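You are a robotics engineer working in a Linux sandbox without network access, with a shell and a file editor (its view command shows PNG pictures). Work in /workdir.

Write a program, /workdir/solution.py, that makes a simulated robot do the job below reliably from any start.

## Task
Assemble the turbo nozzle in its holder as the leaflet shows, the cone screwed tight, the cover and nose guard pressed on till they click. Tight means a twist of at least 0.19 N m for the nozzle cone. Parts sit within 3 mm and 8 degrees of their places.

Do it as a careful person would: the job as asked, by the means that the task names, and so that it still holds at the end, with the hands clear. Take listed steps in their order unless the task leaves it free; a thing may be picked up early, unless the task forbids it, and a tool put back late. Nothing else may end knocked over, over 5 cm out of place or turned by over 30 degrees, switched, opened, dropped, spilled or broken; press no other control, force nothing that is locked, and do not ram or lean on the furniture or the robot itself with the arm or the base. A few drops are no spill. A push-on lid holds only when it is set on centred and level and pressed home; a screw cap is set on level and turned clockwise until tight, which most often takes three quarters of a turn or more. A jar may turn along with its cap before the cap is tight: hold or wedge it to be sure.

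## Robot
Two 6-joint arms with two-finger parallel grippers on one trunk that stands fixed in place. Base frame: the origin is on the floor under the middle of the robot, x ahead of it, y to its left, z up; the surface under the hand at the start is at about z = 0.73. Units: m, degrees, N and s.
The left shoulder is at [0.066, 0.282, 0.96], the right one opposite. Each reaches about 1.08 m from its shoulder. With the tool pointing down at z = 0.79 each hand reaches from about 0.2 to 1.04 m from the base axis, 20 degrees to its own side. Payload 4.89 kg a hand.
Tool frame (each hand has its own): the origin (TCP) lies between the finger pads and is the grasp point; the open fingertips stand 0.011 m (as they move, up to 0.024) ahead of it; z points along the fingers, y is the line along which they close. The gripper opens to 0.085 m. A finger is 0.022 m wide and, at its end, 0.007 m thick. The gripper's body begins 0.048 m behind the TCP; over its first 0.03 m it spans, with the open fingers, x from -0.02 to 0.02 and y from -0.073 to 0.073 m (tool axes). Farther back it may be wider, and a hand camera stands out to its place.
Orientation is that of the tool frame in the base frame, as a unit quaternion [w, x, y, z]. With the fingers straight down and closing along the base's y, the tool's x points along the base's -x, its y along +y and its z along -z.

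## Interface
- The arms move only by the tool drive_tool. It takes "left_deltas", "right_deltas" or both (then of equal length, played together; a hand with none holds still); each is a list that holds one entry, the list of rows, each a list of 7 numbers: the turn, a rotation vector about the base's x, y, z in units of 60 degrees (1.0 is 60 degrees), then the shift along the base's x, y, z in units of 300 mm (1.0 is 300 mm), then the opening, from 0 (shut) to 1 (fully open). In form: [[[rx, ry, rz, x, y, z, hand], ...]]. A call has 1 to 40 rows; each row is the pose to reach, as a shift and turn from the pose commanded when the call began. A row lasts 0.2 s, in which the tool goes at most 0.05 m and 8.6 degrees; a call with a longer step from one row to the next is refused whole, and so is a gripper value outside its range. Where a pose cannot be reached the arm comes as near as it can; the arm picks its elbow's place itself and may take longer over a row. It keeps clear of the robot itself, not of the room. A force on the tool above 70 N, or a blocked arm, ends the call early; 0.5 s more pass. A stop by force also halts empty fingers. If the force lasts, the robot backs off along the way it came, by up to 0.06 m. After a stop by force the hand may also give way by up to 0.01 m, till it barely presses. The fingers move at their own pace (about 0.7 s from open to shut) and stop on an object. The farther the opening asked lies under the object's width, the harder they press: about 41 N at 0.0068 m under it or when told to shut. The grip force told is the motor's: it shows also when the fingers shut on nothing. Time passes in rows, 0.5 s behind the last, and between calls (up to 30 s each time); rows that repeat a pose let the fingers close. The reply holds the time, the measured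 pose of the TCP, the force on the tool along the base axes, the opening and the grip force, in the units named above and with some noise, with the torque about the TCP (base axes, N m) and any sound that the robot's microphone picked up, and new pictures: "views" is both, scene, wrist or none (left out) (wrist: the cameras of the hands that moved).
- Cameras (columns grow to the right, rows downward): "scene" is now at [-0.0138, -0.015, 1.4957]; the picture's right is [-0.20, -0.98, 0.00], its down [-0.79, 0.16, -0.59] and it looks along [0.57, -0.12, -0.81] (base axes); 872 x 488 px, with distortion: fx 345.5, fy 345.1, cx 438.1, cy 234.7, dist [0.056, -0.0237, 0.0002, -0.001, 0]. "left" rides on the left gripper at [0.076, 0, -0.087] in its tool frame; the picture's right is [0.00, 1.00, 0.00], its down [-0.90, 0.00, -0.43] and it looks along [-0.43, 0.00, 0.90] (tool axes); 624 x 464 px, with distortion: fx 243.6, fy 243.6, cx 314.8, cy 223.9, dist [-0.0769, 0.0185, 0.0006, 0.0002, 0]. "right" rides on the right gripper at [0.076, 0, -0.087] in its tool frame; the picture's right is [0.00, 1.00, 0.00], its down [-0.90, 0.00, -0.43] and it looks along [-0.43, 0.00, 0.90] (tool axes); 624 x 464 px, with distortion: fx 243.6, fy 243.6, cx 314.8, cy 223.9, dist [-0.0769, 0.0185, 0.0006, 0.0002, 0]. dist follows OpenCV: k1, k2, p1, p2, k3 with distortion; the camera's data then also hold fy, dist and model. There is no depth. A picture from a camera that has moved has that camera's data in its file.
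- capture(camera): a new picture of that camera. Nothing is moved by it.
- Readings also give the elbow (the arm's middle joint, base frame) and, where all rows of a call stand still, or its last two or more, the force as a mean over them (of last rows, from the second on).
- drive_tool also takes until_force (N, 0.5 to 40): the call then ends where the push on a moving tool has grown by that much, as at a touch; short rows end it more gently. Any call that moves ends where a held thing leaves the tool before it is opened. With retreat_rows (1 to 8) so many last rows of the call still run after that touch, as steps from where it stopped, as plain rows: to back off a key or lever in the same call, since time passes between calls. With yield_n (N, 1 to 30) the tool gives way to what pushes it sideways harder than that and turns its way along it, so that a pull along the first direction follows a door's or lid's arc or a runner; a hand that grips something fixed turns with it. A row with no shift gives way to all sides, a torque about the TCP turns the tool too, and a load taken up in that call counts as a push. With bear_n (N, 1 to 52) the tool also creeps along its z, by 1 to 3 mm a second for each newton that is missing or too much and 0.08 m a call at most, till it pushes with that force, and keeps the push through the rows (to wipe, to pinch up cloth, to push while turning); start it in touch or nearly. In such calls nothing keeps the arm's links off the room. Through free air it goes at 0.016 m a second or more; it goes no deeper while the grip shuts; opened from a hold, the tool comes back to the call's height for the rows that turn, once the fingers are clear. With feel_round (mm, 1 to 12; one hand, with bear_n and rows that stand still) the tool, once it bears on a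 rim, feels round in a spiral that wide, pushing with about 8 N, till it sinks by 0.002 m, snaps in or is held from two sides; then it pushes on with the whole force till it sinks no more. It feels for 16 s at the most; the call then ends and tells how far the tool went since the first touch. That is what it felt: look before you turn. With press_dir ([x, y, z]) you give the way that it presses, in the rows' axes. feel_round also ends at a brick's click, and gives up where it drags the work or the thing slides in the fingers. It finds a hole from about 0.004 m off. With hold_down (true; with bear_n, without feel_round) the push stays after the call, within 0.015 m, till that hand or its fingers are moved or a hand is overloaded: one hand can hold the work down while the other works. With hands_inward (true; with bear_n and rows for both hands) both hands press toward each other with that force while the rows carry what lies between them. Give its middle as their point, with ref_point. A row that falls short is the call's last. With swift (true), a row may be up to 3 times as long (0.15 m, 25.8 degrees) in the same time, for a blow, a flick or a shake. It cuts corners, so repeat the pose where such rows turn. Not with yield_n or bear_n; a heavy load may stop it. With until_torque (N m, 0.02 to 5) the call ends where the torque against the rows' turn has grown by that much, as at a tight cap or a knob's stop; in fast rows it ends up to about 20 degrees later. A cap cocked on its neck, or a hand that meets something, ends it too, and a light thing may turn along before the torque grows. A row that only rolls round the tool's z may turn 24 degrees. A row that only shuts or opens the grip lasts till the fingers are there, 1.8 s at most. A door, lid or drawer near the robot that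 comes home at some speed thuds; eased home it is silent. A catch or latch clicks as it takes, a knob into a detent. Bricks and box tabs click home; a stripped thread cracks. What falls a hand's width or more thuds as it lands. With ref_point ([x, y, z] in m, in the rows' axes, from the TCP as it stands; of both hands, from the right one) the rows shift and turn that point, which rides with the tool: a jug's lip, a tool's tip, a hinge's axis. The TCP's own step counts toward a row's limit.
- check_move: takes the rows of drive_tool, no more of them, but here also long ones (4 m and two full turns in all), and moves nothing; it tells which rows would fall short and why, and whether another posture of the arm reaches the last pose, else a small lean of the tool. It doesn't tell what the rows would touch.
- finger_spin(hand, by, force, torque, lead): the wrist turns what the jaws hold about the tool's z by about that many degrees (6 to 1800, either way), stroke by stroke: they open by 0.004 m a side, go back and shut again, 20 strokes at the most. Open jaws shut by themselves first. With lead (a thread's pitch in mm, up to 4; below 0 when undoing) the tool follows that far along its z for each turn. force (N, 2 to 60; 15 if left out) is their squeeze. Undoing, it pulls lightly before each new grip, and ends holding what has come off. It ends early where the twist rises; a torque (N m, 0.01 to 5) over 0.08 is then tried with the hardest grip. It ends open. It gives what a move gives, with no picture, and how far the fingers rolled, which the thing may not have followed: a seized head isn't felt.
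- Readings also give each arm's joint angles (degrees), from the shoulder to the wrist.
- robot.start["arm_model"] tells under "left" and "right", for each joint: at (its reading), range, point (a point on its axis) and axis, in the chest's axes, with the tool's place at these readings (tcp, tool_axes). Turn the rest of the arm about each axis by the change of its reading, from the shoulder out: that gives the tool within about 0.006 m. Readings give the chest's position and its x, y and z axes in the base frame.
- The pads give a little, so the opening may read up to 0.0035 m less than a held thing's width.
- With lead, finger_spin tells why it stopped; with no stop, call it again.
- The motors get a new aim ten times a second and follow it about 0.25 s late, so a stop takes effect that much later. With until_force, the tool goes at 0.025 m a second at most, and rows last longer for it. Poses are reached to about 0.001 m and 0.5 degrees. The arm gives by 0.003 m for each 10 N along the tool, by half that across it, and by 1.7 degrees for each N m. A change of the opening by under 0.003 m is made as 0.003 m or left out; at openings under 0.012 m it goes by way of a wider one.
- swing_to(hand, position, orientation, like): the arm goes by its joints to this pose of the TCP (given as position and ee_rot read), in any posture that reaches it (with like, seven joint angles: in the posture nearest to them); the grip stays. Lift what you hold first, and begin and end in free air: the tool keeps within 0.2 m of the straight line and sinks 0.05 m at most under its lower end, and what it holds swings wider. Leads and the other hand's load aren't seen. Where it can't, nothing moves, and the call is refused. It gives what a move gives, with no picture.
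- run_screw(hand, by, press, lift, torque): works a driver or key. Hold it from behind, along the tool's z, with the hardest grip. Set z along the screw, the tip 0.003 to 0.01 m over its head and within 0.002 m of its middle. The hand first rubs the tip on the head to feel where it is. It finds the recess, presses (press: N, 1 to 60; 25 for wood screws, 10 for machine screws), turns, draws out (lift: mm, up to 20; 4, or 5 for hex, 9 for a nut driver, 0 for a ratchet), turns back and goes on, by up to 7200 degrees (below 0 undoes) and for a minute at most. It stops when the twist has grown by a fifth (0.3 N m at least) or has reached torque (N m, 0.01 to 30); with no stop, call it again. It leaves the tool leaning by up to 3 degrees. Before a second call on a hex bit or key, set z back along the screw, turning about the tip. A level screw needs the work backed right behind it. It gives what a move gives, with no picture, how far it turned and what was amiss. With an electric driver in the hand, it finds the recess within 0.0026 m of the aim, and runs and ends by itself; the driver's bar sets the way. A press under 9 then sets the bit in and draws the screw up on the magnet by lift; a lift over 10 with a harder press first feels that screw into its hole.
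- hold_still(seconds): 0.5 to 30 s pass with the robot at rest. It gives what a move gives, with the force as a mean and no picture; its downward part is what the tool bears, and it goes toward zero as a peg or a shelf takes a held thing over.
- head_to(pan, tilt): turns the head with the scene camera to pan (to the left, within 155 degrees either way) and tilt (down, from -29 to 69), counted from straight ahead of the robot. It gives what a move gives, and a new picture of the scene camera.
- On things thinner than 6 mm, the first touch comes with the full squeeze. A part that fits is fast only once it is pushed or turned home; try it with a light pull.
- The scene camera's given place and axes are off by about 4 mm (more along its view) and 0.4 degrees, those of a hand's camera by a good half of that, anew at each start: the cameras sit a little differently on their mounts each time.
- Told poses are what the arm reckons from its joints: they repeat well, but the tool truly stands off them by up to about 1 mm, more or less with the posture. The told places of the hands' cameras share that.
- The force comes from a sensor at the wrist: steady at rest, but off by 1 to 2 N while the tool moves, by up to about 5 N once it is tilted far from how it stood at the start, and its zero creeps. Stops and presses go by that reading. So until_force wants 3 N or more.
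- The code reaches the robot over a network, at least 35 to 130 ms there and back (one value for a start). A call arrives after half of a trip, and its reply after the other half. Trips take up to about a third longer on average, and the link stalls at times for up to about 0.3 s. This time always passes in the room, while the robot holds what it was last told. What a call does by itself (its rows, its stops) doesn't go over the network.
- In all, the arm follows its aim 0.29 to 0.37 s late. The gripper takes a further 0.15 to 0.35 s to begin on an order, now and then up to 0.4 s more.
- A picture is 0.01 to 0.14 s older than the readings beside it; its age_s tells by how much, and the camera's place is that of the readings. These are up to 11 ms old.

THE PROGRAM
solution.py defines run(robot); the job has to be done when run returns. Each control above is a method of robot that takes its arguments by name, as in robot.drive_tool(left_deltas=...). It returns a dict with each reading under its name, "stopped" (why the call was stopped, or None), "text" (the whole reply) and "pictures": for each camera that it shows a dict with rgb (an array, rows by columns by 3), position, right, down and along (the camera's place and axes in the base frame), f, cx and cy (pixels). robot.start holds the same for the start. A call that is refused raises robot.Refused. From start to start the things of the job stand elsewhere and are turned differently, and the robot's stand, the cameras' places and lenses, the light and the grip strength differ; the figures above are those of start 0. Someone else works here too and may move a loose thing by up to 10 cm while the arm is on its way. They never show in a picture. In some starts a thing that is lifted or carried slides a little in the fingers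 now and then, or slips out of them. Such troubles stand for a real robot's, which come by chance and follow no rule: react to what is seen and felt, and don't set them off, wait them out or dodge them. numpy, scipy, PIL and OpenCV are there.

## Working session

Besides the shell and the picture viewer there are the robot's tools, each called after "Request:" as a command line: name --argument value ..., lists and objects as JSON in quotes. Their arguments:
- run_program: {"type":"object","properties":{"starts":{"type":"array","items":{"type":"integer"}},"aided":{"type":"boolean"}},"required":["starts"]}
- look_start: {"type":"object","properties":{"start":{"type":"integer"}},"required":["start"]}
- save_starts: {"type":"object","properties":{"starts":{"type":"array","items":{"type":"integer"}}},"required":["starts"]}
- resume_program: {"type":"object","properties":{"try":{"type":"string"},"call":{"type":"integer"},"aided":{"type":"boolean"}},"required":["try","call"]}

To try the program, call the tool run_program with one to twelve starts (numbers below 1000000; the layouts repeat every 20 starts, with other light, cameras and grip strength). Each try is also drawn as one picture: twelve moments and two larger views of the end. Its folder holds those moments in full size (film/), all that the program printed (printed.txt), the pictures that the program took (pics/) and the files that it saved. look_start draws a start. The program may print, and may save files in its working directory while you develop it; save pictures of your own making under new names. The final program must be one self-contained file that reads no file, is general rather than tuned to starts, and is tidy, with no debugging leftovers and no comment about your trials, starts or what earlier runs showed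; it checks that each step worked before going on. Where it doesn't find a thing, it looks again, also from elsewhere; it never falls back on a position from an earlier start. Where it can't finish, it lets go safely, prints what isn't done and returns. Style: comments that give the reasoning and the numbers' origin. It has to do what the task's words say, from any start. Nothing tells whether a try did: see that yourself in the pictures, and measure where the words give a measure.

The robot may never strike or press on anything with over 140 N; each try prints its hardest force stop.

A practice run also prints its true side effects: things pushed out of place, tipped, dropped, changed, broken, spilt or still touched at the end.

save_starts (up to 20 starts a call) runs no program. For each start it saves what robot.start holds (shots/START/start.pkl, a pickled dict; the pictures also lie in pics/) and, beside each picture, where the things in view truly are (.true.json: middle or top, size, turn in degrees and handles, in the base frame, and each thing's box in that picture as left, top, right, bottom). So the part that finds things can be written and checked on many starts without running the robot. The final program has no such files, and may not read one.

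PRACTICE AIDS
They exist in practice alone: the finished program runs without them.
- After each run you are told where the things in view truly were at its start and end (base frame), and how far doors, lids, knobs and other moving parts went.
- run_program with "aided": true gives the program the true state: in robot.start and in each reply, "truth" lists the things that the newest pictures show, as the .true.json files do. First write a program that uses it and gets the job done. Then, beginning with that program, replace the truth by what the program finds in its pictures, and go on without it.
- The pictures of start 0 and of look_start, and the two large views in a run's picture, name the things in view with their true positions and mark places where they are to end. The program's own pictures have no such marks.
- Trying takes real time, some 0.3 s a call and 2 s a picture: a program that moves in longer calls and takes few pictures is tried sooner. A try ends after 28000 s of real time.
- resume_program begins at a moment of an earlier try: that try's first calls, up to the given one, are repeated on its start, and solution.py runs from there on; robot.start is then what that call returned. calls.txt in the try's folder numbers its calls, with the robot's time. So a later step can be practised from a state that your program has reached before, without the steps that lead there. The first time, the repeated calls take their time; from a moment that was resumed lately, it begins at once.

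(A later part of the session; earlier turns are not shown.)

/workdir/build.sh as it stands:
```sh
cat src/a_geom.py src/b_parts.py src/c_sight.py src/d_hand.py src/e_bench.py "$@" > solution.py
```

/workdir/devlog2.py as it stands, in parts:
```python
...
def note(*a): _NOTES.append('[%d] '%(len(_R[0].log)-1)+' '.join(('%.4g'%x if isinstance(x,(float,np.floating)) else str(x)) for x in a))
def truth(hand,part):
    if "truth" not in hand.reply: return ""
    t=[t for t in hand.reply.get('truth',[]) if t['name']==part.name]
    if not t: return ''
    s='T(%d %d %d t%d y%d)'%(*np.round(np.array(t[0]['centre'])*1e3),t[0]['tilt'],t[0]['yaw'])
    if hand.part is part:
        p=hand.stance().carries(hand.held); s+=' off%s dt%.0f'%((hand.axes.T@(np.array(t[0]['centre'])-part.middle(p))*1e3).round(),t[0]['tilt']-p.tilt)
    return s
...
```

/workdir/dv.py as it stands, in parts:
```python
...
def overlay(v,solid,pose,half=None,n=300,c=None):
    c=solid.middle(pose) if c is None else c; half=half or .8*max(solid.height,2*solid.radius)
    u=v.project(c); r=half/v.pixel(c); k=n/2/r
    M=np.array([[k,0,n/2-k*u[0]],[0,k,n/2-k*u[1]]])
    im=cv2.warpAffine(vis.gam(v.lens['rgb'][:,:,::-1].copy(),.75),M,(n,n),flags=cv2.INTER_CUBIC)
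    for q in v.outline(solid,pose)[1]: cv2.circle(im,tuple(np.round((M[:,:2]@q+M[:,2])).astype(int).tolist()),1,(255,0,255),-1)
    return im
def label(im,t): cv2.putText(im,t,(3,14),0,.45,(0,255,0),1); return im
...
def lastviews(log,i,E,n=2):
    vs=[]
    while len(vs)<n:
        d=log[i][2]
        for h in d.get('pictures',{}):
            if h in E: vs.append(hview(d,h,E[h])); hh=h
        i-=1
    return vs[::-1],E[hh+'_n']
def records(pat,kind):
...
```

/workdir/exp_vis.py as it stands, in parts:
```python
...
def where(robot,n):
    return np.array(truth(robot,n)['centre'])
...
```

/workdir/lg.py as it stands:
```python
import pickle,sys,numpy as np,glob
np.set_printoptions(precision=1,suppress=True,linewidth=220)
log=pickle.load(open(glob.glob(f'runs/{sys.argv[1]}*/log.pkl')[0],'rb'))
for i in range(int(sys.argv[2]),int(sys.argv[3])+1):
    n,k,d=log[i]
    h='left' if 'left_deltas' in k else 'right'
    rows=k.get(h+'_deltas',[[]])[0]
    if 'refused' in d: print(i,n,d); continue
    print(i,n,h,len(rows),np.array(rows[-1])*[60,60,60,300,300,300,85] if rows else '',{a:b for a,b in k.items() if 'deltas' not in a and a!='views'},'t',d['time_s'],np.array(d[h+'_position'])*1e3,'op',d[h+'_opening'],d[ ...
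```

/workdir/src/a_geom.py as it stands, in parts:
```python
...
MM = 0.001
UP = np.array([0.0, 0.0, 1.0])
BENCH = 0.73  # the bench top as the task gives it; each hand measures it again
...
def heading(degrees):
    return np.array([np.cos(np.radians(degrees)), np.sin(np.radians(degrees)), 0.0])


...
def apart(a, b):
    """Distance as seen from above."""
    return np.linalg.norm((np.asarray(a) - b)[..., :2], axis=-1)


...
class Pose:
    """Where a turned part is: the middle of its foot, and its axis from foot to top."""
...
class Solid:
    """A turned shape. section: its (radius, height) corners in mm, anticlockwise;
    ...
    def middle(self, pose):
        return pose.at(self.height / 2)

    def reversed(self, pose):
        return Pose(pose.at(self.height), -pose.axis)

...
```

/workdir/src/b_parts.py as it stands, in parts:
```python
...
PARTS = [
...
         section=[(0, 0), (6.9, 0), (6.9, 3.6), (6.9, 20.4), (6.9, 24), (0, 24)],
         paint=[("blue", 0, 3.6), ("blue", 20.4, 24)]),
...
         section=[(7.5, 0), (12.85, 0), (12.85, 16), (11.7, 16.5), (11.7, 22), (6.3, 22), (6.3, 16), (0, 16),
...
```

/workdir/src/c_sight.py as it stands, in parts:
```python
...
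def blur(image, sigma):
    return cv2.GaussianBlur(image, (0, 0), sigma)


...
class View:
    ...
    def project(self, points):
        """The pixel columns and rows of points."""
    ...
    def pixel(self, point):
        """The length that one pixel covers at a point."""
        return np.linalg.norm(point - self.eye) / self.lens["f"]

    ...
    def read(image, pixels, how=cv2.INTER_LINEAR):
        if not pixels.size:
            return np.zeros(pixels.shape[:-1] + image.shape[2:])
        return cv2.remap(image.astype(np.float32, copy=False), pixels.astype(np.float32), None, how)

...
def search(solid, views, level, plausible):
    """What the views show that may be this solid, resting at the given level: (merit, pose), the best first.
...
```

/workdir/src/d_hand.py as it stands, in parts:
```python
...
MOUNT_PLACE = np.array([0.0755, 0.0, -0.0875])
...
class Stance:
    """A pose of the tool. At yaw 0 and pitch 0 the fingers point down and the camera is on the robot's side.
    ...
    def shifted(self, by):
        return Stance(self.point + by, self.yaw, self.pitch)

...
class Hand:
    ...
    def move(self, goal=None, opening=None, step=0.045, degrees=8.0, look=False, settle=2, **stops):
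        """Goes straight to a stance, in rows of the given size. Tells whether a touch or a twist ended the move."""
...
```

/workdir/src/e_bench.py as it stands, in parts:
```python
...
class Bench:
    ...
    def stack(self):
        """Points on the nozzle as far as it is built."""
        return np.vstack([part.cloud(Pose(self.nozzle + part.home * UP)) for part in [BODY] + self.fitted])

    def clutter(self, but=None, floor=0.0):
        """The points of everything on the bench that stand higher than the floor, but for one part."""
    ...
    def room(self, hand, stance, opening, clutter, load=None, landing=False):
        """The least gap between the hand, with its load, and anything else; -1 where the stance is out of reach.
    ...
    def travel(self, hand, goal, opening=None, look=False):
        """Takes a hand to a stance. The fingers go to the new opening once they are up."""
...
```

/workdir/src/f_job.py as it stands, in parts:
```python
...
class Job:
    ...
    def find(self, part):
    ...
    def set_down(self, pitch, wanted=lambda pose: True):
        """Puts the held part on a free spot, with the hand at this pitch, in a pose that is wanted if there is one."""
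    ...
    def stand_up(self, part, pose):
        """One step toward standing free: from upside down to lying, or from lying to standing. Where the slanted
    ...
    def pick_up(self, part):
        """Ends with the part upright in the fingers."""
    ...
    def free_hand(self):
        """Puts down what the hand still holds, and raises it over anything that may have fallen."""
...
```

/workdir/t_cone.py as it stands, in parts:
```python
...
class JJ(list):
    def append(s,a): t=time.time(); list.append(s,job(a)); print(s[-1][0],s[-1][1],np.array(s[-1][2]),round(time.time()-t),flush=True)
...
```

```bash
cd /workdir; tail -n +11 runs/034_start44/notes.txt | cut -c1-150; python3 lg.py 034 132 142 | cut -c1-200
```

```text
[40] survey nozzle cone [(0.29, array([ 675., -163.]), 102), (0.29, array([797., 113.]), 102)] T(806 110 749 t102 y-114)
[43] seen ceramic seat 0.6 [607.2  126.81 735.03] tilt 0 0 dz 0.4 T(607 127 734 t0 y169)
[47] shut ceramic seat 0.0159 28.0 [0.2 0.2 1.1]
[52] touch [556.11 -22.64 756.2 ] 0 0 -0.1 [-0.3 -0.7  1.8]
[56] seen ceramic seat 0.57 [555.98 -22.74 734.8 ] tilt 0 0 dz 0.2 T(556 -23 734 t0 y168)
[59] close ceramic seat up 0.01747 T(556 -23 734 t0 y168)
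[64] close ceramic seat up 0.0235 T(556 -23 734 t0 y168)
[69] close ceramic seat up 0.02255 T(556 -23 734 t0 y168)
[73] seen ceramic seat 0.54 [555.97 -22.83 734.86] tilt 180 -180 dz 0.3 T(556 -23 734 t0 y168)
[73] turning (0, -40, 50)
[78] shut ceramic seat 0.0159 30.6 [0.5 0.9 0.1]
[85] touch [578.18 -22.64 748.67] 0 50 5.232 [-0.2 -3.   3.1]
[90] seen ceramic seat 0.56 [571.07 -23.17 734.87] tilt 180 -180 dz 0.3 T(571 -23 734 t180 y11)
[90] turning (0, -40, 50)
[95] shut ceramic seat 0.0159 30.3 [ 0.   0.7 -0.5]
[102] touch [578.86 -22.64 748.44] 0 50 5.458 [-1.1 -2.9  2.5]
[107] seen ceramic seat 0.46 [557.44 -21.98 739.13] tilt 90 -178 dz 0.5 T(558 -22 738 t90 y91)
[107] turning (2, -40, 50)
[112] shut ceramic seat 0.0159 30.0 [ 0.4  1.7 -0.2]
[119] touch [574.26 -22.64 749.45] 0 50 4.545 [-0.2 -3.4  3.3]
[124] seen ceramic seat 0.56 [556.56 -23.22 734.99] tilt 0 0 dz 0.4 T(557 -23 734 t0 y169)
[128] shut ceramic seat 0.0159 24.3 [-0.5 -0.3  1.5]
[133] touch [555.69 -22.64 755.92] 0 0 -0.4159 [-0.2  0.   1.5]
[137] seen ceramic seat 0.58 [555.84 -22.99 735.08] tilt 0 0 dz 0.5 T(556 -23 734 t0 y169)
[140] close ceramic seat down 0.01747 T(556 -23 734 t0 y169)
132 drive_tool left 11 [  0.   0.   0.   0.   0. -31.   7.] {'until_force': 3} t 354.8 [555.9 -22.7 755.5] op 0.0159 24.8 F [0.1, 0.1, 2.1] Tz -0.01 stopped in row 11 (left hand): the force on the too
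133 drive_tool left 2 [-0.   0.1 -0.5 -0.2  0.1 -5.6  7. ] {'until_force': 3} t 356.0 [555.8 -22.7 755.5] op 0.0159 24.5 F [-0.2, 0.0, 1.5] Tz -0.01 stopped in row 2 (left hand): the force on the tool
134 drive_tool left 1 [ 0.  0.  0.  0.  0.  0. 28.] {} t 357.3 [555.8 -22.7 755.5] op 0.0281 0.0 F [-0.3, 0.2, 1.1] Tz -0.01  
135 drive_tool left 1 [ 0.  0.  0.  0.  0. 20. 28.] {} t 358.3 [556.  -22.7 775.8] op 0.0281 0.1 F [-0.3, -0.3, 0.1] Tz -0.01  
136 drive_tool left 20 [  0.1   0.1 -89.4   0.1  -0.    2.6  35.8] {} t 363.1 [555.9 -22.8 777.9] op 0.0359 0.1 F [-0.5, -0.4, 0.6] Tz -0.03  
137 drive_tool left 21 [ 0.   0.  90.  -0.   0.   0.1 35.8] {} t 368.1 [556.2 -23.2 778.2] op 0.0359 0.1 F [0.0, -0.1, 0.8] Tz -0.01  
138 drive_tool left 25 [  -0.    -0.  -120.5  -48.2  -83.3   12.    60. ] {} t 374.1 [ 507.3 -106.3  790.4] op 0.0599 0.0 F [0.2, 0.4, 1.2] Tz 0.0  
139 drive_tool left 10 [-30.3  17.5   0.    0.2   0.   -0.1  60. ] {} t 376.9 [ 508.2 -105.9  790.2] op 0.0599 0.0 F [-0.8, -1.0, 0.7] Tz 0.0  
140 drive_tool left 11 [  0.    0.    0.   -0.1  -0.1 -50.   60. ] {} t 380.5 [ 509.5 -106.5  752. ] op 0.0588 9.5 F [-2.9, 1.0, 28.7] Tz -0.08  
141 drive_tool left 4 [ 0.  0.  0.  0.  0. 50. 60.] {} t 381.6 [ 507.3 -106.2  790. ] op 0.0603 0.0 F [-0.3, -1.6, 0.8] Tz -0.07 stopped in row 3 (left hand): the held thing left the tool; the command
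142 hold_still right 0  {'seconds': 2} t 384.2 [ 380.3 -549.8 1049.8] op 0.0603 0.0 F [0.1, 0.3, -0.1] Tz 0.0  
```

```bash
cd /workdir; cat > dev_close.py <<'E'
def _close(job,part,tag):
    pose=job.find(part); h=job.hand; b=job.bench
    for k,(elev,d,at) in enumerate(((55,.045,1),(35,.052,.5))):
        c=part.middle(pose)+UP*part.height*(at-.5); best=None
        for yaw in range(-120,121,20):
            st=Stance(np.zeros(3),yaw,-45)
            eye=c+d*(np.sin(np.radians(elev))*UP-np.cos(np.radians(elev))*heading(yaw))
            eye[2]=max(eye[2],BENCH+.036)
            st=st.shifted(eye-st.axes@MOUNT_PLACE)
            r=b.room(h,st,.06,b.clutter(but=part),landing=True)
            if best is None or r>best[0]+.002: best=r,st
        b.travel(h,best[1].shifted(UP*.05),.06); h.move(best[1],step=.01,look=True)
        note('close',part.name,tag,best[0],truth(h,part))
        h.move(best[1].shifted(UP*.05))
def _exp(self):
    for part in (PARTS[3],PARTS[0],PARTS[6]):
      try:
        self.pick_up(part); self.set_down(0)
        _close(self,part,'up')
        for _ in range(8):
            self.leads[part]=[self.bench.loose[part]]
            pose=self.find(part); t=[t for t in self.hand.reply['truth'] if t['name']==part.name][0]
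            if t['tilt']>170: break
            if t['tilt']<10 and pose.tilt<90: pose=part.reversed(pose)
            self.stand_up(part,pose)
        self.leads[part]=[self.bench.loose[part]]
        _close(self,part,'down')
      except Mishap as e: note('MISHAP',e); self.free_hand()
Job.assemble=_exp
E
sh build.sh src/f_job.py devlog2.py dev_close.py
```

```text
(no output)
```

Request:
run_program --starts '[44]' --aided true

```text
start 44: the program ran to its end; ended at 732 s after 255 calls; force stops 0; side effects: none; picture: runs/035_start44/film.png
truly, at the start (base frame, m): gauze filter middle [0.564, 0.078, 0.742], turned 29.0 degrees; swirl insert middle [0.65, -0.055, 0.741], turned 82.0 degrees; rotor middle [0.655, 0.135, 0.748], turned -106.0 degrees; ceramic seat middle [0.607, 0.127, 0.734], turned 169.0 degrees; nozzle cone middle [0.806, 0.11, 0.749], turned -114.0 degrees; nozzle cover middle [0.665, -0.176, 0.752], turned 127.0 degrees; nose guard middle [0.749, -0.06, 0.736], turned 172.0 degrees; yellow tray middle [0.705, 0.36, 0.741], turned -90.0 degrees; nozzle inlet body middle [0.705, 0.03, 0.751], turned -90.0 degrees; new piston middle [0.645, 0.635, 0.752], turned -90.0 degrees; leaflet middle [0.979, 0.52, 0.863], turned -90.0 degrees
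truly, at the end (base frame, m): gauze filter middle [0.594, 0.078, 0.742], turned 54.0 degrees; swirl insert middle [0.65, -0.055, 0.741], turned 82.0 degrees; rotor middle [0.655, 0.135, 0.748], turned -106.0 degrees; ceramic seat middle [0.573, -0.023, 0.734], turned 9.0 degrees; nozzle cone middle [0.806, 0.11, 0.749], turned -114.0 degrees; nozzle cover middle [0.665, -0.176, 0.752], turned 127.0 degrees; nose guard middle [0.514, 0.027, 0.736], turned 8.0 degrees; new piston middle [0.645, 0.635, 0.752], turned -90.0 degrees
Not fitted: gauze filter, swirl insert, rotor, ceramic seat, nozzle cone, nozzle cover, nose guard.
```

```bash
cd /workdir; grep 'touch\|seen\|MISH' runs/035_start44/notes.txt | cut -c1-120 | grep -v 'tilt 0 0'; cat > t_a.py <<'E'
from dv import *
def crop(v,c,half,n=420):
    u=v.project(c); r=half/v.pixel(c); k=n/2/r
    M=np.array([[k,0,n/2-k*u[0]],[0,k,n/2-k*u[1]]])
    im=cv2.warpAffine(v.lens['rgb'][:,:,::-1].copy(),M,(n,n),flags=cv2.INTER_CUBIC).astype(np.float32)
    lo,hi=np.percentile(im,.2),np.percentile(im,99.8)
    return (np.clip((im-lo)/(hi-lo),0,1)**.7*255).astype(np.uint8)
rows=[]
for name,half in (('ceramic',.015),('gauze',.02),('nose',.026)):
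    row=[]
    for run,log,E,i,l in records('035','close '+name):
        vs,nz=lastviews(log,i,E,1)
        m=re.search(r'T\((\S+) (\S+) (\S+) t(\d+)',l); c=np.array(m.groups()[:3],float)*1e-3
        row+=[label(crop(vs[0],c,half),f'{i} t{m[4]}')]
    rows.append(np.hstack(row+[0*row[0]]*(4-len(row))))
cv2.imwrite('v/held.png',np.vstack(rows))
E
python3 t_a.py
```

```text
[52] touch [555.64 -22.73 756.3 ] 0 0 -0.2 [-0.5 -0.2  1.5]
[80] touch [578.66 -22.73 748.31] 0 50 5.694 [-0.3 -2.8  2.8]
[115] touch [593.73  77.95 771.93] 0 0 -0.02866 [-0.6 -0.4  1. ]
[143] touch [601.35  65.14 755.43] -60 50 -0.3317 [-0.4 -1.6  3.2]
[148] seen gauze filter 0.59 [592.35  77.08 737.53] tilt 90 119 dz 0 T(593 77 737 t90 y30)
[160] touch [593.96  58.25 751.6 ] -90 50 2.295 [-0.6 -0.1  2.1]
[189] touch [515.43  26.56 756.53] 0 0 0.071 [0.4 0.4 0.1]
[217] touch [535.72  26.56 755.61] 0 50 -0.8053 [-0.4  0.6  0. ]
[222] seen nose guard 0.64 [514.56  26.56 744.73] tilt 90 180 dz -0.5 T(515 27 745 t90 y90)
[234] touch [525.95  26.56 755.04] 0 50 0.4583 [-0.1  0.3 -0.3]
```

View /workdir/v/held.png

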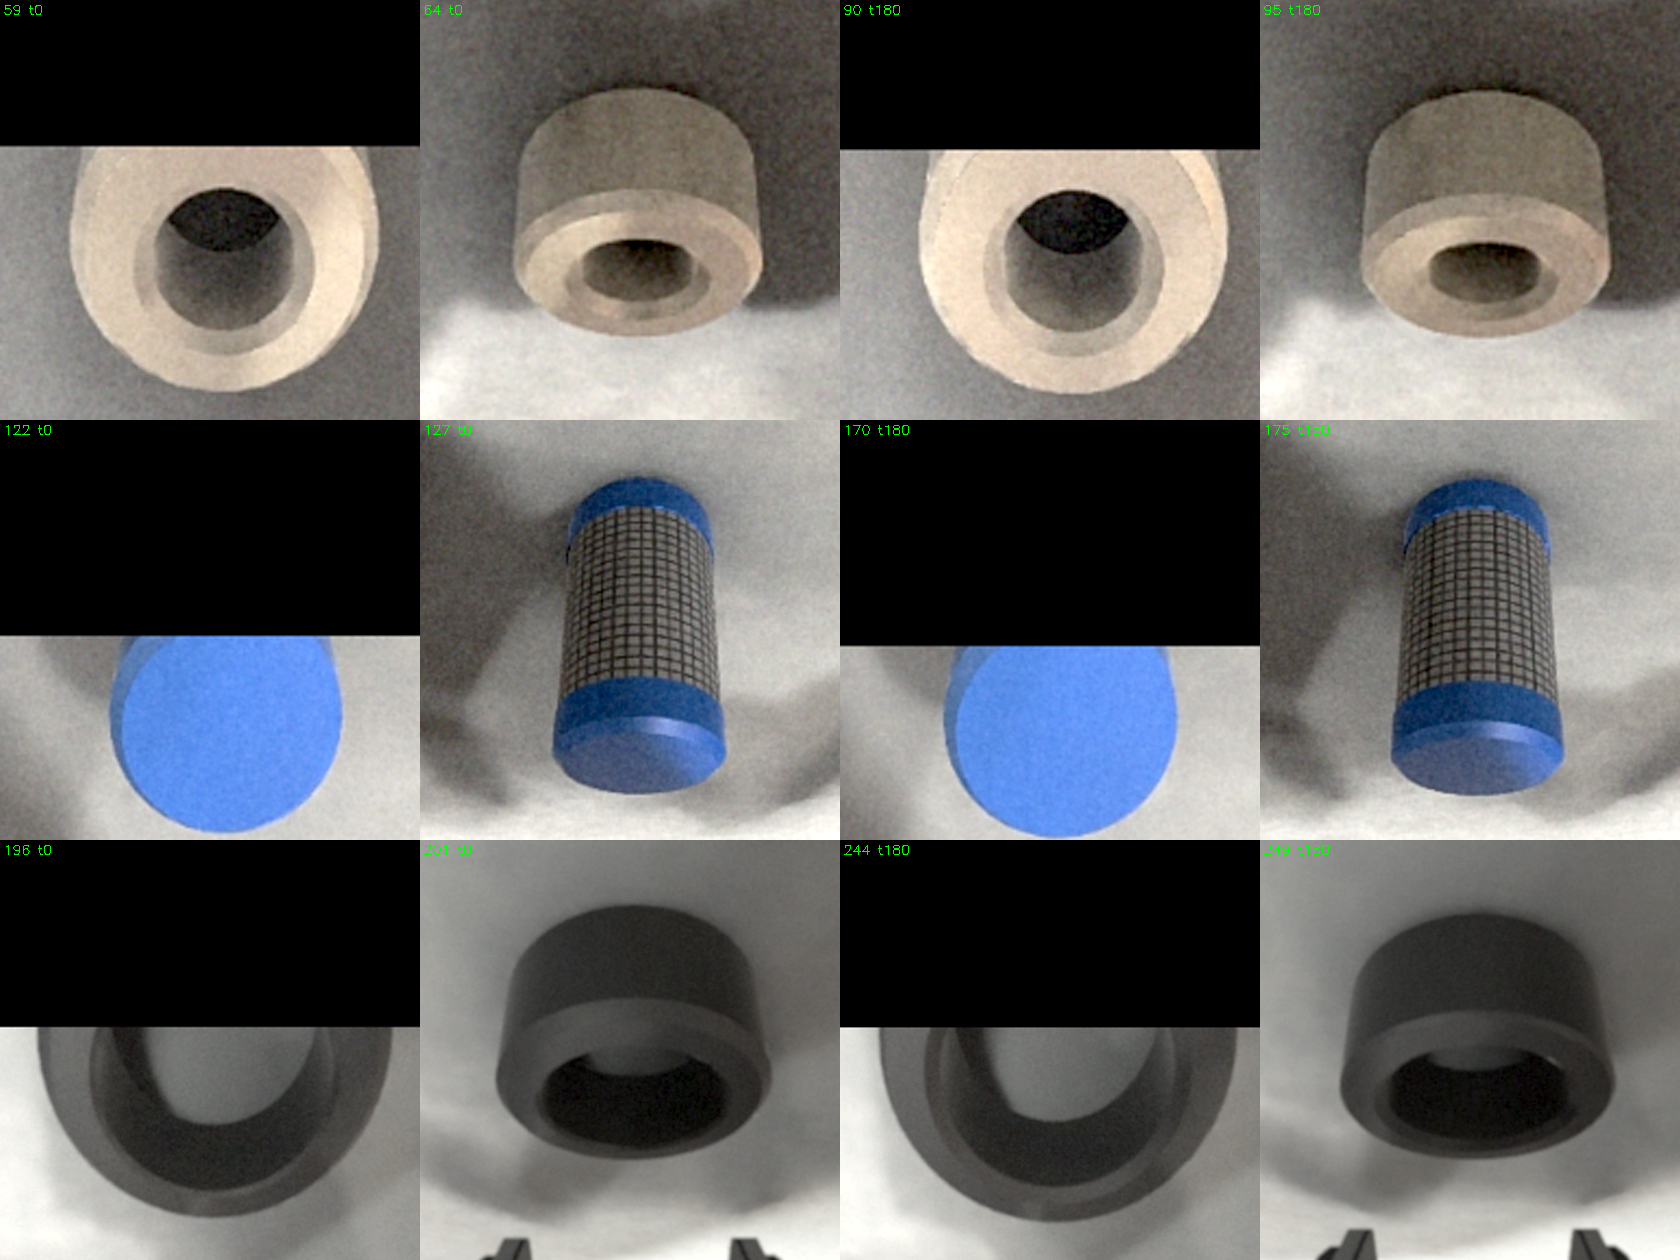

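```bash
cd /workdir; cat > t_a.py <<'E'
from dv import *
out=[]
bolt=Solid([(0,0),(4,0),(4,4),(0,4)],[('white',0,4)])
for pat in ('033_start61','033_start49'):
  for run,log,E,i,l in list(records(pat,'calibrated'))[-1:]:
    vs,nz=lastviews(log,i,E,7)
    yaw={'61':0,'49':-45}[pat[-2:]]
    for v in (vs[0],vs[1],vs[3],vs[6]):
        c=nz+heading(yaw-90)*.042+UP*.004
        out.append(overlay(v,bolt,Pose(c),half=.03,n=400))
    for z in (4,6,8,9,10,12):
        G=np.stack(np.meshgrid(np.arange(-.06,.06,.0005),np.arange(-.06,.06,.0005),[0]),-1)[:,:,0]
        B=np.mean([v.read(v.shades[...,0],v.project(nz+G+UP*z*MM)) for v in vs],0)
        B=blur(B,4)-blur(B,10); B[apart(G,0)<.033]=-99; B[abs(G@heading(yaw))>.015]=-99
        r=[]
        for sgn in(1,-1):
            b=np.where(sgn*(G@heading(yaw+90))>0,B,-99); j=np.unravel_index(b.argmax(),b.shape); r+=[G[j]@heading(yaw)*1e3,G[j]@heading(yaw+90)*1e3,b.max()]
        print(z,np.array(r))
cv2.imwrite('v/held.png',np.vstack([np.hstack(out[:4]),np.hstack(out[4:])]))
E
python3 t_a.py
```

```text
4 [  0.    43.    51.89   0.   -43.    44.67]
6 [  0.    42.5   54.65   0.   -42.5   47.06]
8 [ -0.5   42.    53.9   -0.5  -42.    47.62]
9 [ -0.5   41.5   52.54  -0.5  -42.    47.11]
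10 [ -0.5   41.5   50.59  -0.5  -41.5   46.31]
12 [ -0.5   41.    45.23  -1.   -41.    42.97]
4 [  0.35  43.49  44.36   0.35 -42.78  48.09]
6 [  0.    42.43  46.65  -0.   -42.43  50.59]
8 [ -0.35  42.07  45.89   0.35 -42.07  51.05]
9 [  0.    41.72  44.77  -0.   -41.72  50.42]
10 [ -0.35  41.37  43.43  -0.   -41.72  49.22]
12 [ -0.35  40.66  39.48  -0.35 -41.37  44.59]
```

View /workdir/v/held.png

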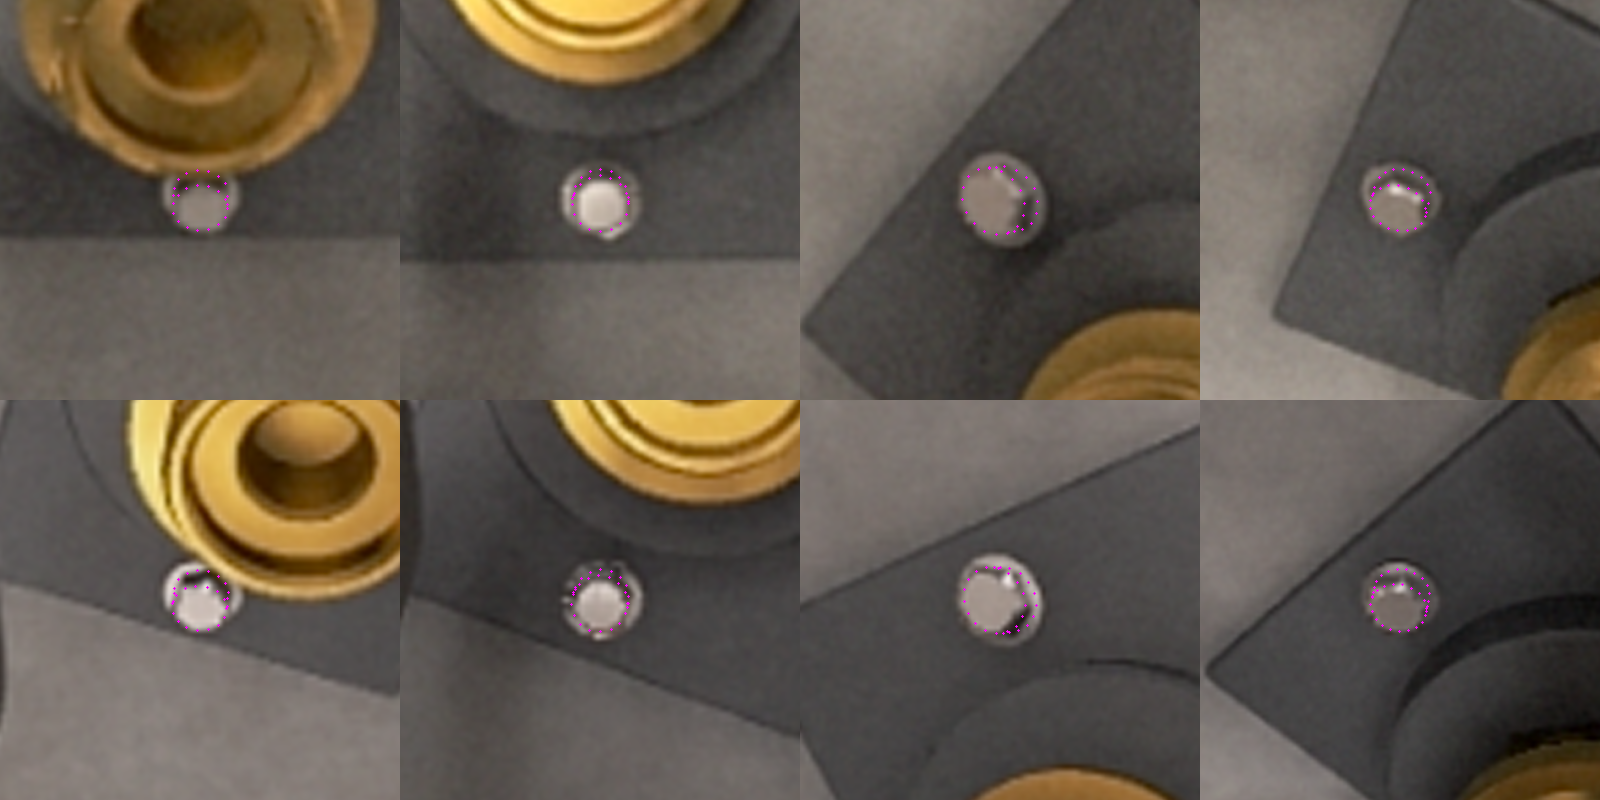

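```bash
cd /workdir && ls && wc -l src/*.py && cat build.sh && cat src/a_geom.py src/b_parts.py
```

```text
a_geom_old.py
build.sh
build_exp.sh
cal.pkl
chaos.py
dev_close.py
dev_collect.py
dev_flip.py
devlog.py
devlog2.py
dv.py
e1.py
e10.py
e2.py
e3.py
e4.py
e5.py
e6.py
e7.py
e8.py
e9.py
exp_core.py
exp_vis.py
f_job_old.py
ins.pkl
layouts.json
lg.py
lib0.py
o.png
pics
runs
shots
sm.py
solution.py
src
start0
t_a.py
t_ask.py
t_body.py
t_cal.py
t_cal2.py
t_col.py
t_cone.out
t_cone.py
t_det.py
t_det2.py
t_fit.py
t_flip.py
t_held.py
t_held2.py
t_ins.py
t_lay.py
t_leaf.py
t_pad.py
t_prof.py
t_prof2.py
t_room.py
t_s.py
t_scene.py
t_sec.py
t_slip.py
v
vis.py
  164 src/a_geom.py
   47 src/b_parts.py
  232 src/c_sight.py
  190 src/d_hand.py
  119 src/e_bench.py
  515 src/f_job.py
 1267 total
cat src/a_geom.py src/b_parts.py src/c_sight.py src/d_hand.py src/e_bench.py "$@" > solution.py
import collections
import copy
import itertools

import cv2
import numpy as np
from scipy.optimize import least_squares
from scipy.spatial import cKDTree
from scipy.spatial.transform import Rotation

MM = 0.001
UP = np.array([0.0, 0.0, 1.0])
BENCH = 0.73  # the bench top as the task gives it; each hand measures it again


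class Mishap(Exception):
    """A step did not work; the job looks at how things stand and tries again."""


# ---------------------------------------------------------------- geometry

def turn(axis, degrees):
    return Rotation.from_rotvec(np.asarray(axis, float) * np.radians(degrees)).as_matrix()


def unit(v):
    return v / np.linalg.norm(v, axis=-1, keepdims=True)


def heading(degrees):
    return np.array([np.cos(np.radians(degrees)), np.sin(np.radians(degrees)), 0.0])


def bearing(v):
    return np.degrees(np.arctan2(v[1], v[0]))


def wrap(degrees):
    return (degrees + 180.0) % 360.0 - 180.0


def angle(a, b):
    return np.degrees(np.arccos(np.clip(unit(a) @ unit(b), -1.0, 1.0)))


def apart(a, b):
    """Distance as seen from above."""
    return np.linalg.norm((np.asarray(a) - b)[..., :2], axis=-1)


def ramp(x, low, high):
    return np.clip((x - low) / (high - low), 0.0, 1.0)


def circle(count):
    a = np.linspace(0, 2 * np.pi, count, endpoint=False)
    return np.c_[np.cos(a), np.sin(a), np.zeros(count)]


class Pose:
    """Where a turned part is: the middle of its foot, and its axis from foot to top."""

    def __init__(self, foot, axis=UP):
        self.foot, self.axis = np.array(foot, float), np.array(axis, float)
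        self.tilt = angle(self.axis, UP)
        across = unit(np.cross([0.0, 1.0, 0.0] if abs(axis[1]) < 0.9 else [1.0, 0.0, 0.0], axis))
        self.axes = np.c_[across, np.cross(axis, across), axis]

    def at(self, height):
        return self.foot + np.multiply.outer(height, self.axis)

    def moved(self, shift, rotation=np.eye(3), pivot=np.zeros(3)):
        return Pose(pivot + rotation @ (self.foot - pivot) + shift, rotation @ self.axis)


class Solid:
    """A turned shape. section: its (radius, height) corners in mm, anticlockwise;
    paint: (colour, from, to) bands in mm; rests: the tilts at which it can lie on the bench."""

    CELL = 0.1 * MM

    def __init__(self, section, paint, rests=(0,)):
        self.section, self.paint, self.rests = np.array(section, float) * MM, paint, rests
        self.radius, self.height = self.section.max(0)
        self.steps = np.roll(self.section, -1, 0) - self.section
        self.normals = unit(np.c_[self.steps[:, 1], -self.steps[:, 0]])
        self.filled = np.zeros((int(self.height / self.CELL) + 5, int(self.radius / self.CELL) + 5), np.uint8)
        cv2.fillPoly(self.filled, [np.round(self.section / self.CELL + [0, 1]).astype(np.int32)], 1)

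    def middle(self, pose):
        return pose.at(self.height / 2)

    def reversed(self, pose):
        return Pose(pose.at(self.height), -pose.axis)

    def lowest(self, pose):
        t = np.radians(pose.tilt)
        return pose.foot[2] + (self.section @ [-np.sin(t), np.cos(t)]).min()

    def resting(self, spot, tilt=0, towards=0):
        """The pose in which it rests on a spot, its middle right above it."""
        axis = turn(heading(towards + 90), tilt) @ UP
        pose = Pose(spot - axis * self.height / 2, axis)
        return pose.moved(UP * (spot[2] - self.lowest(pose)))

    def cloud(self, pose):
        """Points about 5 mm apart on its surface."""
        rings = [r * circle(int(2 * np.pi * r / (5 * MM)) + 1) + z * UP
                 for corner, step in zip(self.section, self.steps)
                 for r, z in np.linspace(corner, corner + step, int(np.linalg.norm(step) / (5 * MM)) + 1, False)]
        return pose.foot + np.vstack(rings) @ pose.axes.T

    def shows(self, points, outward, eye):
        """Which surface points (own axes) the solid does not screen from the eye."""
        reach = np.arange(0.6 * MM, np.hypot(2 * self.radius, self.height), 0.7 * MM)
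        ray = (points + 0.2 * MM * outward)[:, None] + unit(eye - points)[:, None] * reach[:, None]
        col = np.minimum(np.hypot(ray[..., 0], ray[..., 1]) / self.CELL + 0.5, self.filled.shape[1] - 1)
        row = np.clip(ray[..., 2] / self.CELL + 1.5, 0, self.filled.shape[0] - 1)
        return ~self.filled[row.astype(int), col.astype(int)].any(1)

    def edges(self, pose, eye, spacing):
        """Points and tangents of the rims and flanks that show as edges from the eye."""
        eye = (eye - pose.foot) @ pose.axes
        off, towards = np.hypot(eye[0], eye[1]), bearing(eye)
        points, tangents, outward = [], [], []
        for (r, z), step, before, after in zip(self.section, self.steps, np.roll(self.normals, 1, 0), self.normals):
            if r > 0 and before[0] * after[1] - before[1] * after[0] > 0:
                ring = circle(max(12, int(2 * np.pi * r / spacing)))
                facing = [n[0] * (ring @ eye - r) + n[1] * (eye[2] - z) > 0 for n in (before, after)]
                sharp = before @ after < 0.5  # a blunt corner shows only against what lies behind it
                ring = ring[(facing[0] | facing[1]) if sharp else (facing[0] ^ facing[1])]
                mid = unit(before + after)
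                points.append(r * ring + z * UP)
                tangents.append(np.cross(UP, ring))
                outward.append(mid[0] * ring + mid[1] * UP)
            grazing = after[0] * r + after[1] * (z - eye[2])
            if r > 0 and after[0] > 0.1 and abs(grazing) < after[0] * off:
                count = max(1, int(np.linalg.norm(step) / spacing))
                along = (np.arange(count)[:, None] + 0.5) / count
                for side in (-1, 1):
                    spoke = np.array([heading(towards + side * np.degrees(np.arccos(grazing / (after[0] * off)))), UP])
                    points.append(([r, z] + along * step) @ spoke)
                    tangents.append(np.tile(unit(step @ spoke), (count, 1)))
                    outward.append(np.tile(after @ spoke, (count, 1)))
        points, tangents, outward = map(np.vstack, (points, tangents, outward))
        seen = self.shows(points, outward, eye)
        return pose.foot + points[seen] @ pose.axes.T, tangents[seen] @ pose.axes.T

    def patches(self, pose, eye):
        """For each band of paint: its colour, points on it that the eye sees, and how large each looks."""
        eye = (eye - pose.foot) @ pose.axes
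        ring, share = circle(12), np.array([0.15, 0.5, 0.85])[:, None, None]
        r, z = (self.section + share * self.steps).reshape(-1, 2).T[:, :, None, None]
        sideways, upward = np.tile(self.normals, (3, 1)).T[:, :, None, None]
        points, outward = r * ring + z * UP, sideways * ring + upward * UP
        area = np.tile(np.linalg.norm(self.steps, axis=1), 3)[:, None] * r[..., 0]
        size = area * (outward * unit(eye - points)).sum(-1)
        points, outward, size = points[size > 0], outward[size > 0], size[size > 0]
        seen = self.shows(points, outward, eye)
        for colour, low, high in self.paint:
            band = seen & (points[:, 2] >= low * MM) & (points[:, 2] <= high * MM)
            if band.any():
                yield colour, pose.foot + points[band] @ pose.axes.T, size[band]


# ---------------------------------------------------------------- the parts

class Part(Solid):
    """A part of the kit. All in mm, measured with the hand cameras and by touch:
    width: across it where the jaws take it upright; bite: how far under its top the fingertips go then;
    waist: the height on it at which it is taken to be turned over;
    entry, home: the height of its foot over the bench where it first can meet the nozzle, and when seated;
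    sure: the likeness from which a close look counts as having seen it, about 0.6 of the least it showed;
    squashed: the width that a soft part gives to in the jaws; ends_alike: pictures don't tell its ends apart."""

    def __init__(self, name, fixing, width, bite, waist, entry, home, sure=0.3, squashed=np.inf, ends_alike=False,
                 **shape):
        super().__init__(**shape)
        self.name, self.fixing, self.sure, self.ends_alike = name, fixing, sure, ends_alike
        self.width, self.bite, self.waist, self.entry, self.home, self.squashed = (
            np.array([width, bite, waist, entry, home, squashed]) * MM)


# Only what stands clear of the holder: the flange, the thread and the recess in it.
BODY = Part("inlet body", None, width=42, bite=0, waist=0, entry=24.8, home=24.8, sure=0.45,
            section=[(0, 0), (16, 0), (21, 4), (16.2, 4), (16.2, 13), (15.5, 14), (13.5, 14), (13.5, 10), (0, 10)],
            paint=[("yellow", 0, 14)])

# In the leaflet's order.
PARTS = [
    Part("gauze filter", "drop", width=14, bite=7, waist=12, entry=38, home=22, ends_alike=True, rests=(0, 90),
         section=[(0, 0), (6.9, 0), (6.9, 3.6), (6.9, 20.4), (6.9, 24), (0, 24)],
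         paint=[("blue", 0, 3.6), ("blue", 20.4, 24)]),
    Part("swirl insert", "drop", width=26, bite=11, waist=9, entry=46, home=34, sure=0.4, rests=(0, 90, 180),
         section=[(7.5, 0), (12.85, 0), (12.85, 16), (11.7, 16.5), (11.7, 22), (6.3, 22), (6.3, 16), (0, 16),
                  (0, 14), (7.5, 14)], paint=[("yellow", 0, 22)]),
    Part("rotor", "drop", width=16, bite=20, waist=17, entry=56, home=51, sure=0.27, rests=(0, 90, 180),
         section=[(0, 0), (6, 0), (6, 8.2), (7.8, 8.2), (7.8, 28.3), (3.55, 28.3), (3.55, 35.8), (0, 35.8)],
         paint=[("green", 8.2, 28.3)]),
    Part("ceramic seat", "drop", width=16, bite=6.5, waist=4, entry=87, home=81, sure=0.25, ends_alike=True,
         rests=(0, 90), section=[(3.7, 0), (7.9, 0), (7.9, 7.8), (3.7, 7.8)], paint=[("white", 0, 7.8)]),
    Part("nozzle cone", "screw", width=42, bite=52, waist=15, entry=89, home=29.5, sure=0.18, rests=(0, 102, 180),
         section=[(16.5, 0), (20.9, 0), (20.9, 27.7), (12.9, 58), (12.9, 66), (2.5, 66), (2.5, 62), (8.5, 62),
                  (16.5, 30)], paint=[("steel", 0, 66)]),
    Part("nozzle cover", "snap", width=18, bite=6, waist=12, entry=96, home=41.3, squashed=18, rests=(0, 102, 180),
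         section=[(21.5, 0), (24.6, 0), (24.6, 18.3), (16.6, 49), (16.6, 57), (9.6, 57), (9.6, 64), (5, 64),
                  (5, 56), (13, 56), (21.5, 20)], paint=[("red", 0, 64)]),
    Part("nose guard", "snap", width=30, bite=9, waist=6, entry=106, home=99.1, ends_alike=True, rests=(0, 90),
         section=[(10.6, 0), (14.9, 0), (14.9, 11.6), (10.6, 11.6)], paint=[("black", 0, 11.6)]),
]
```

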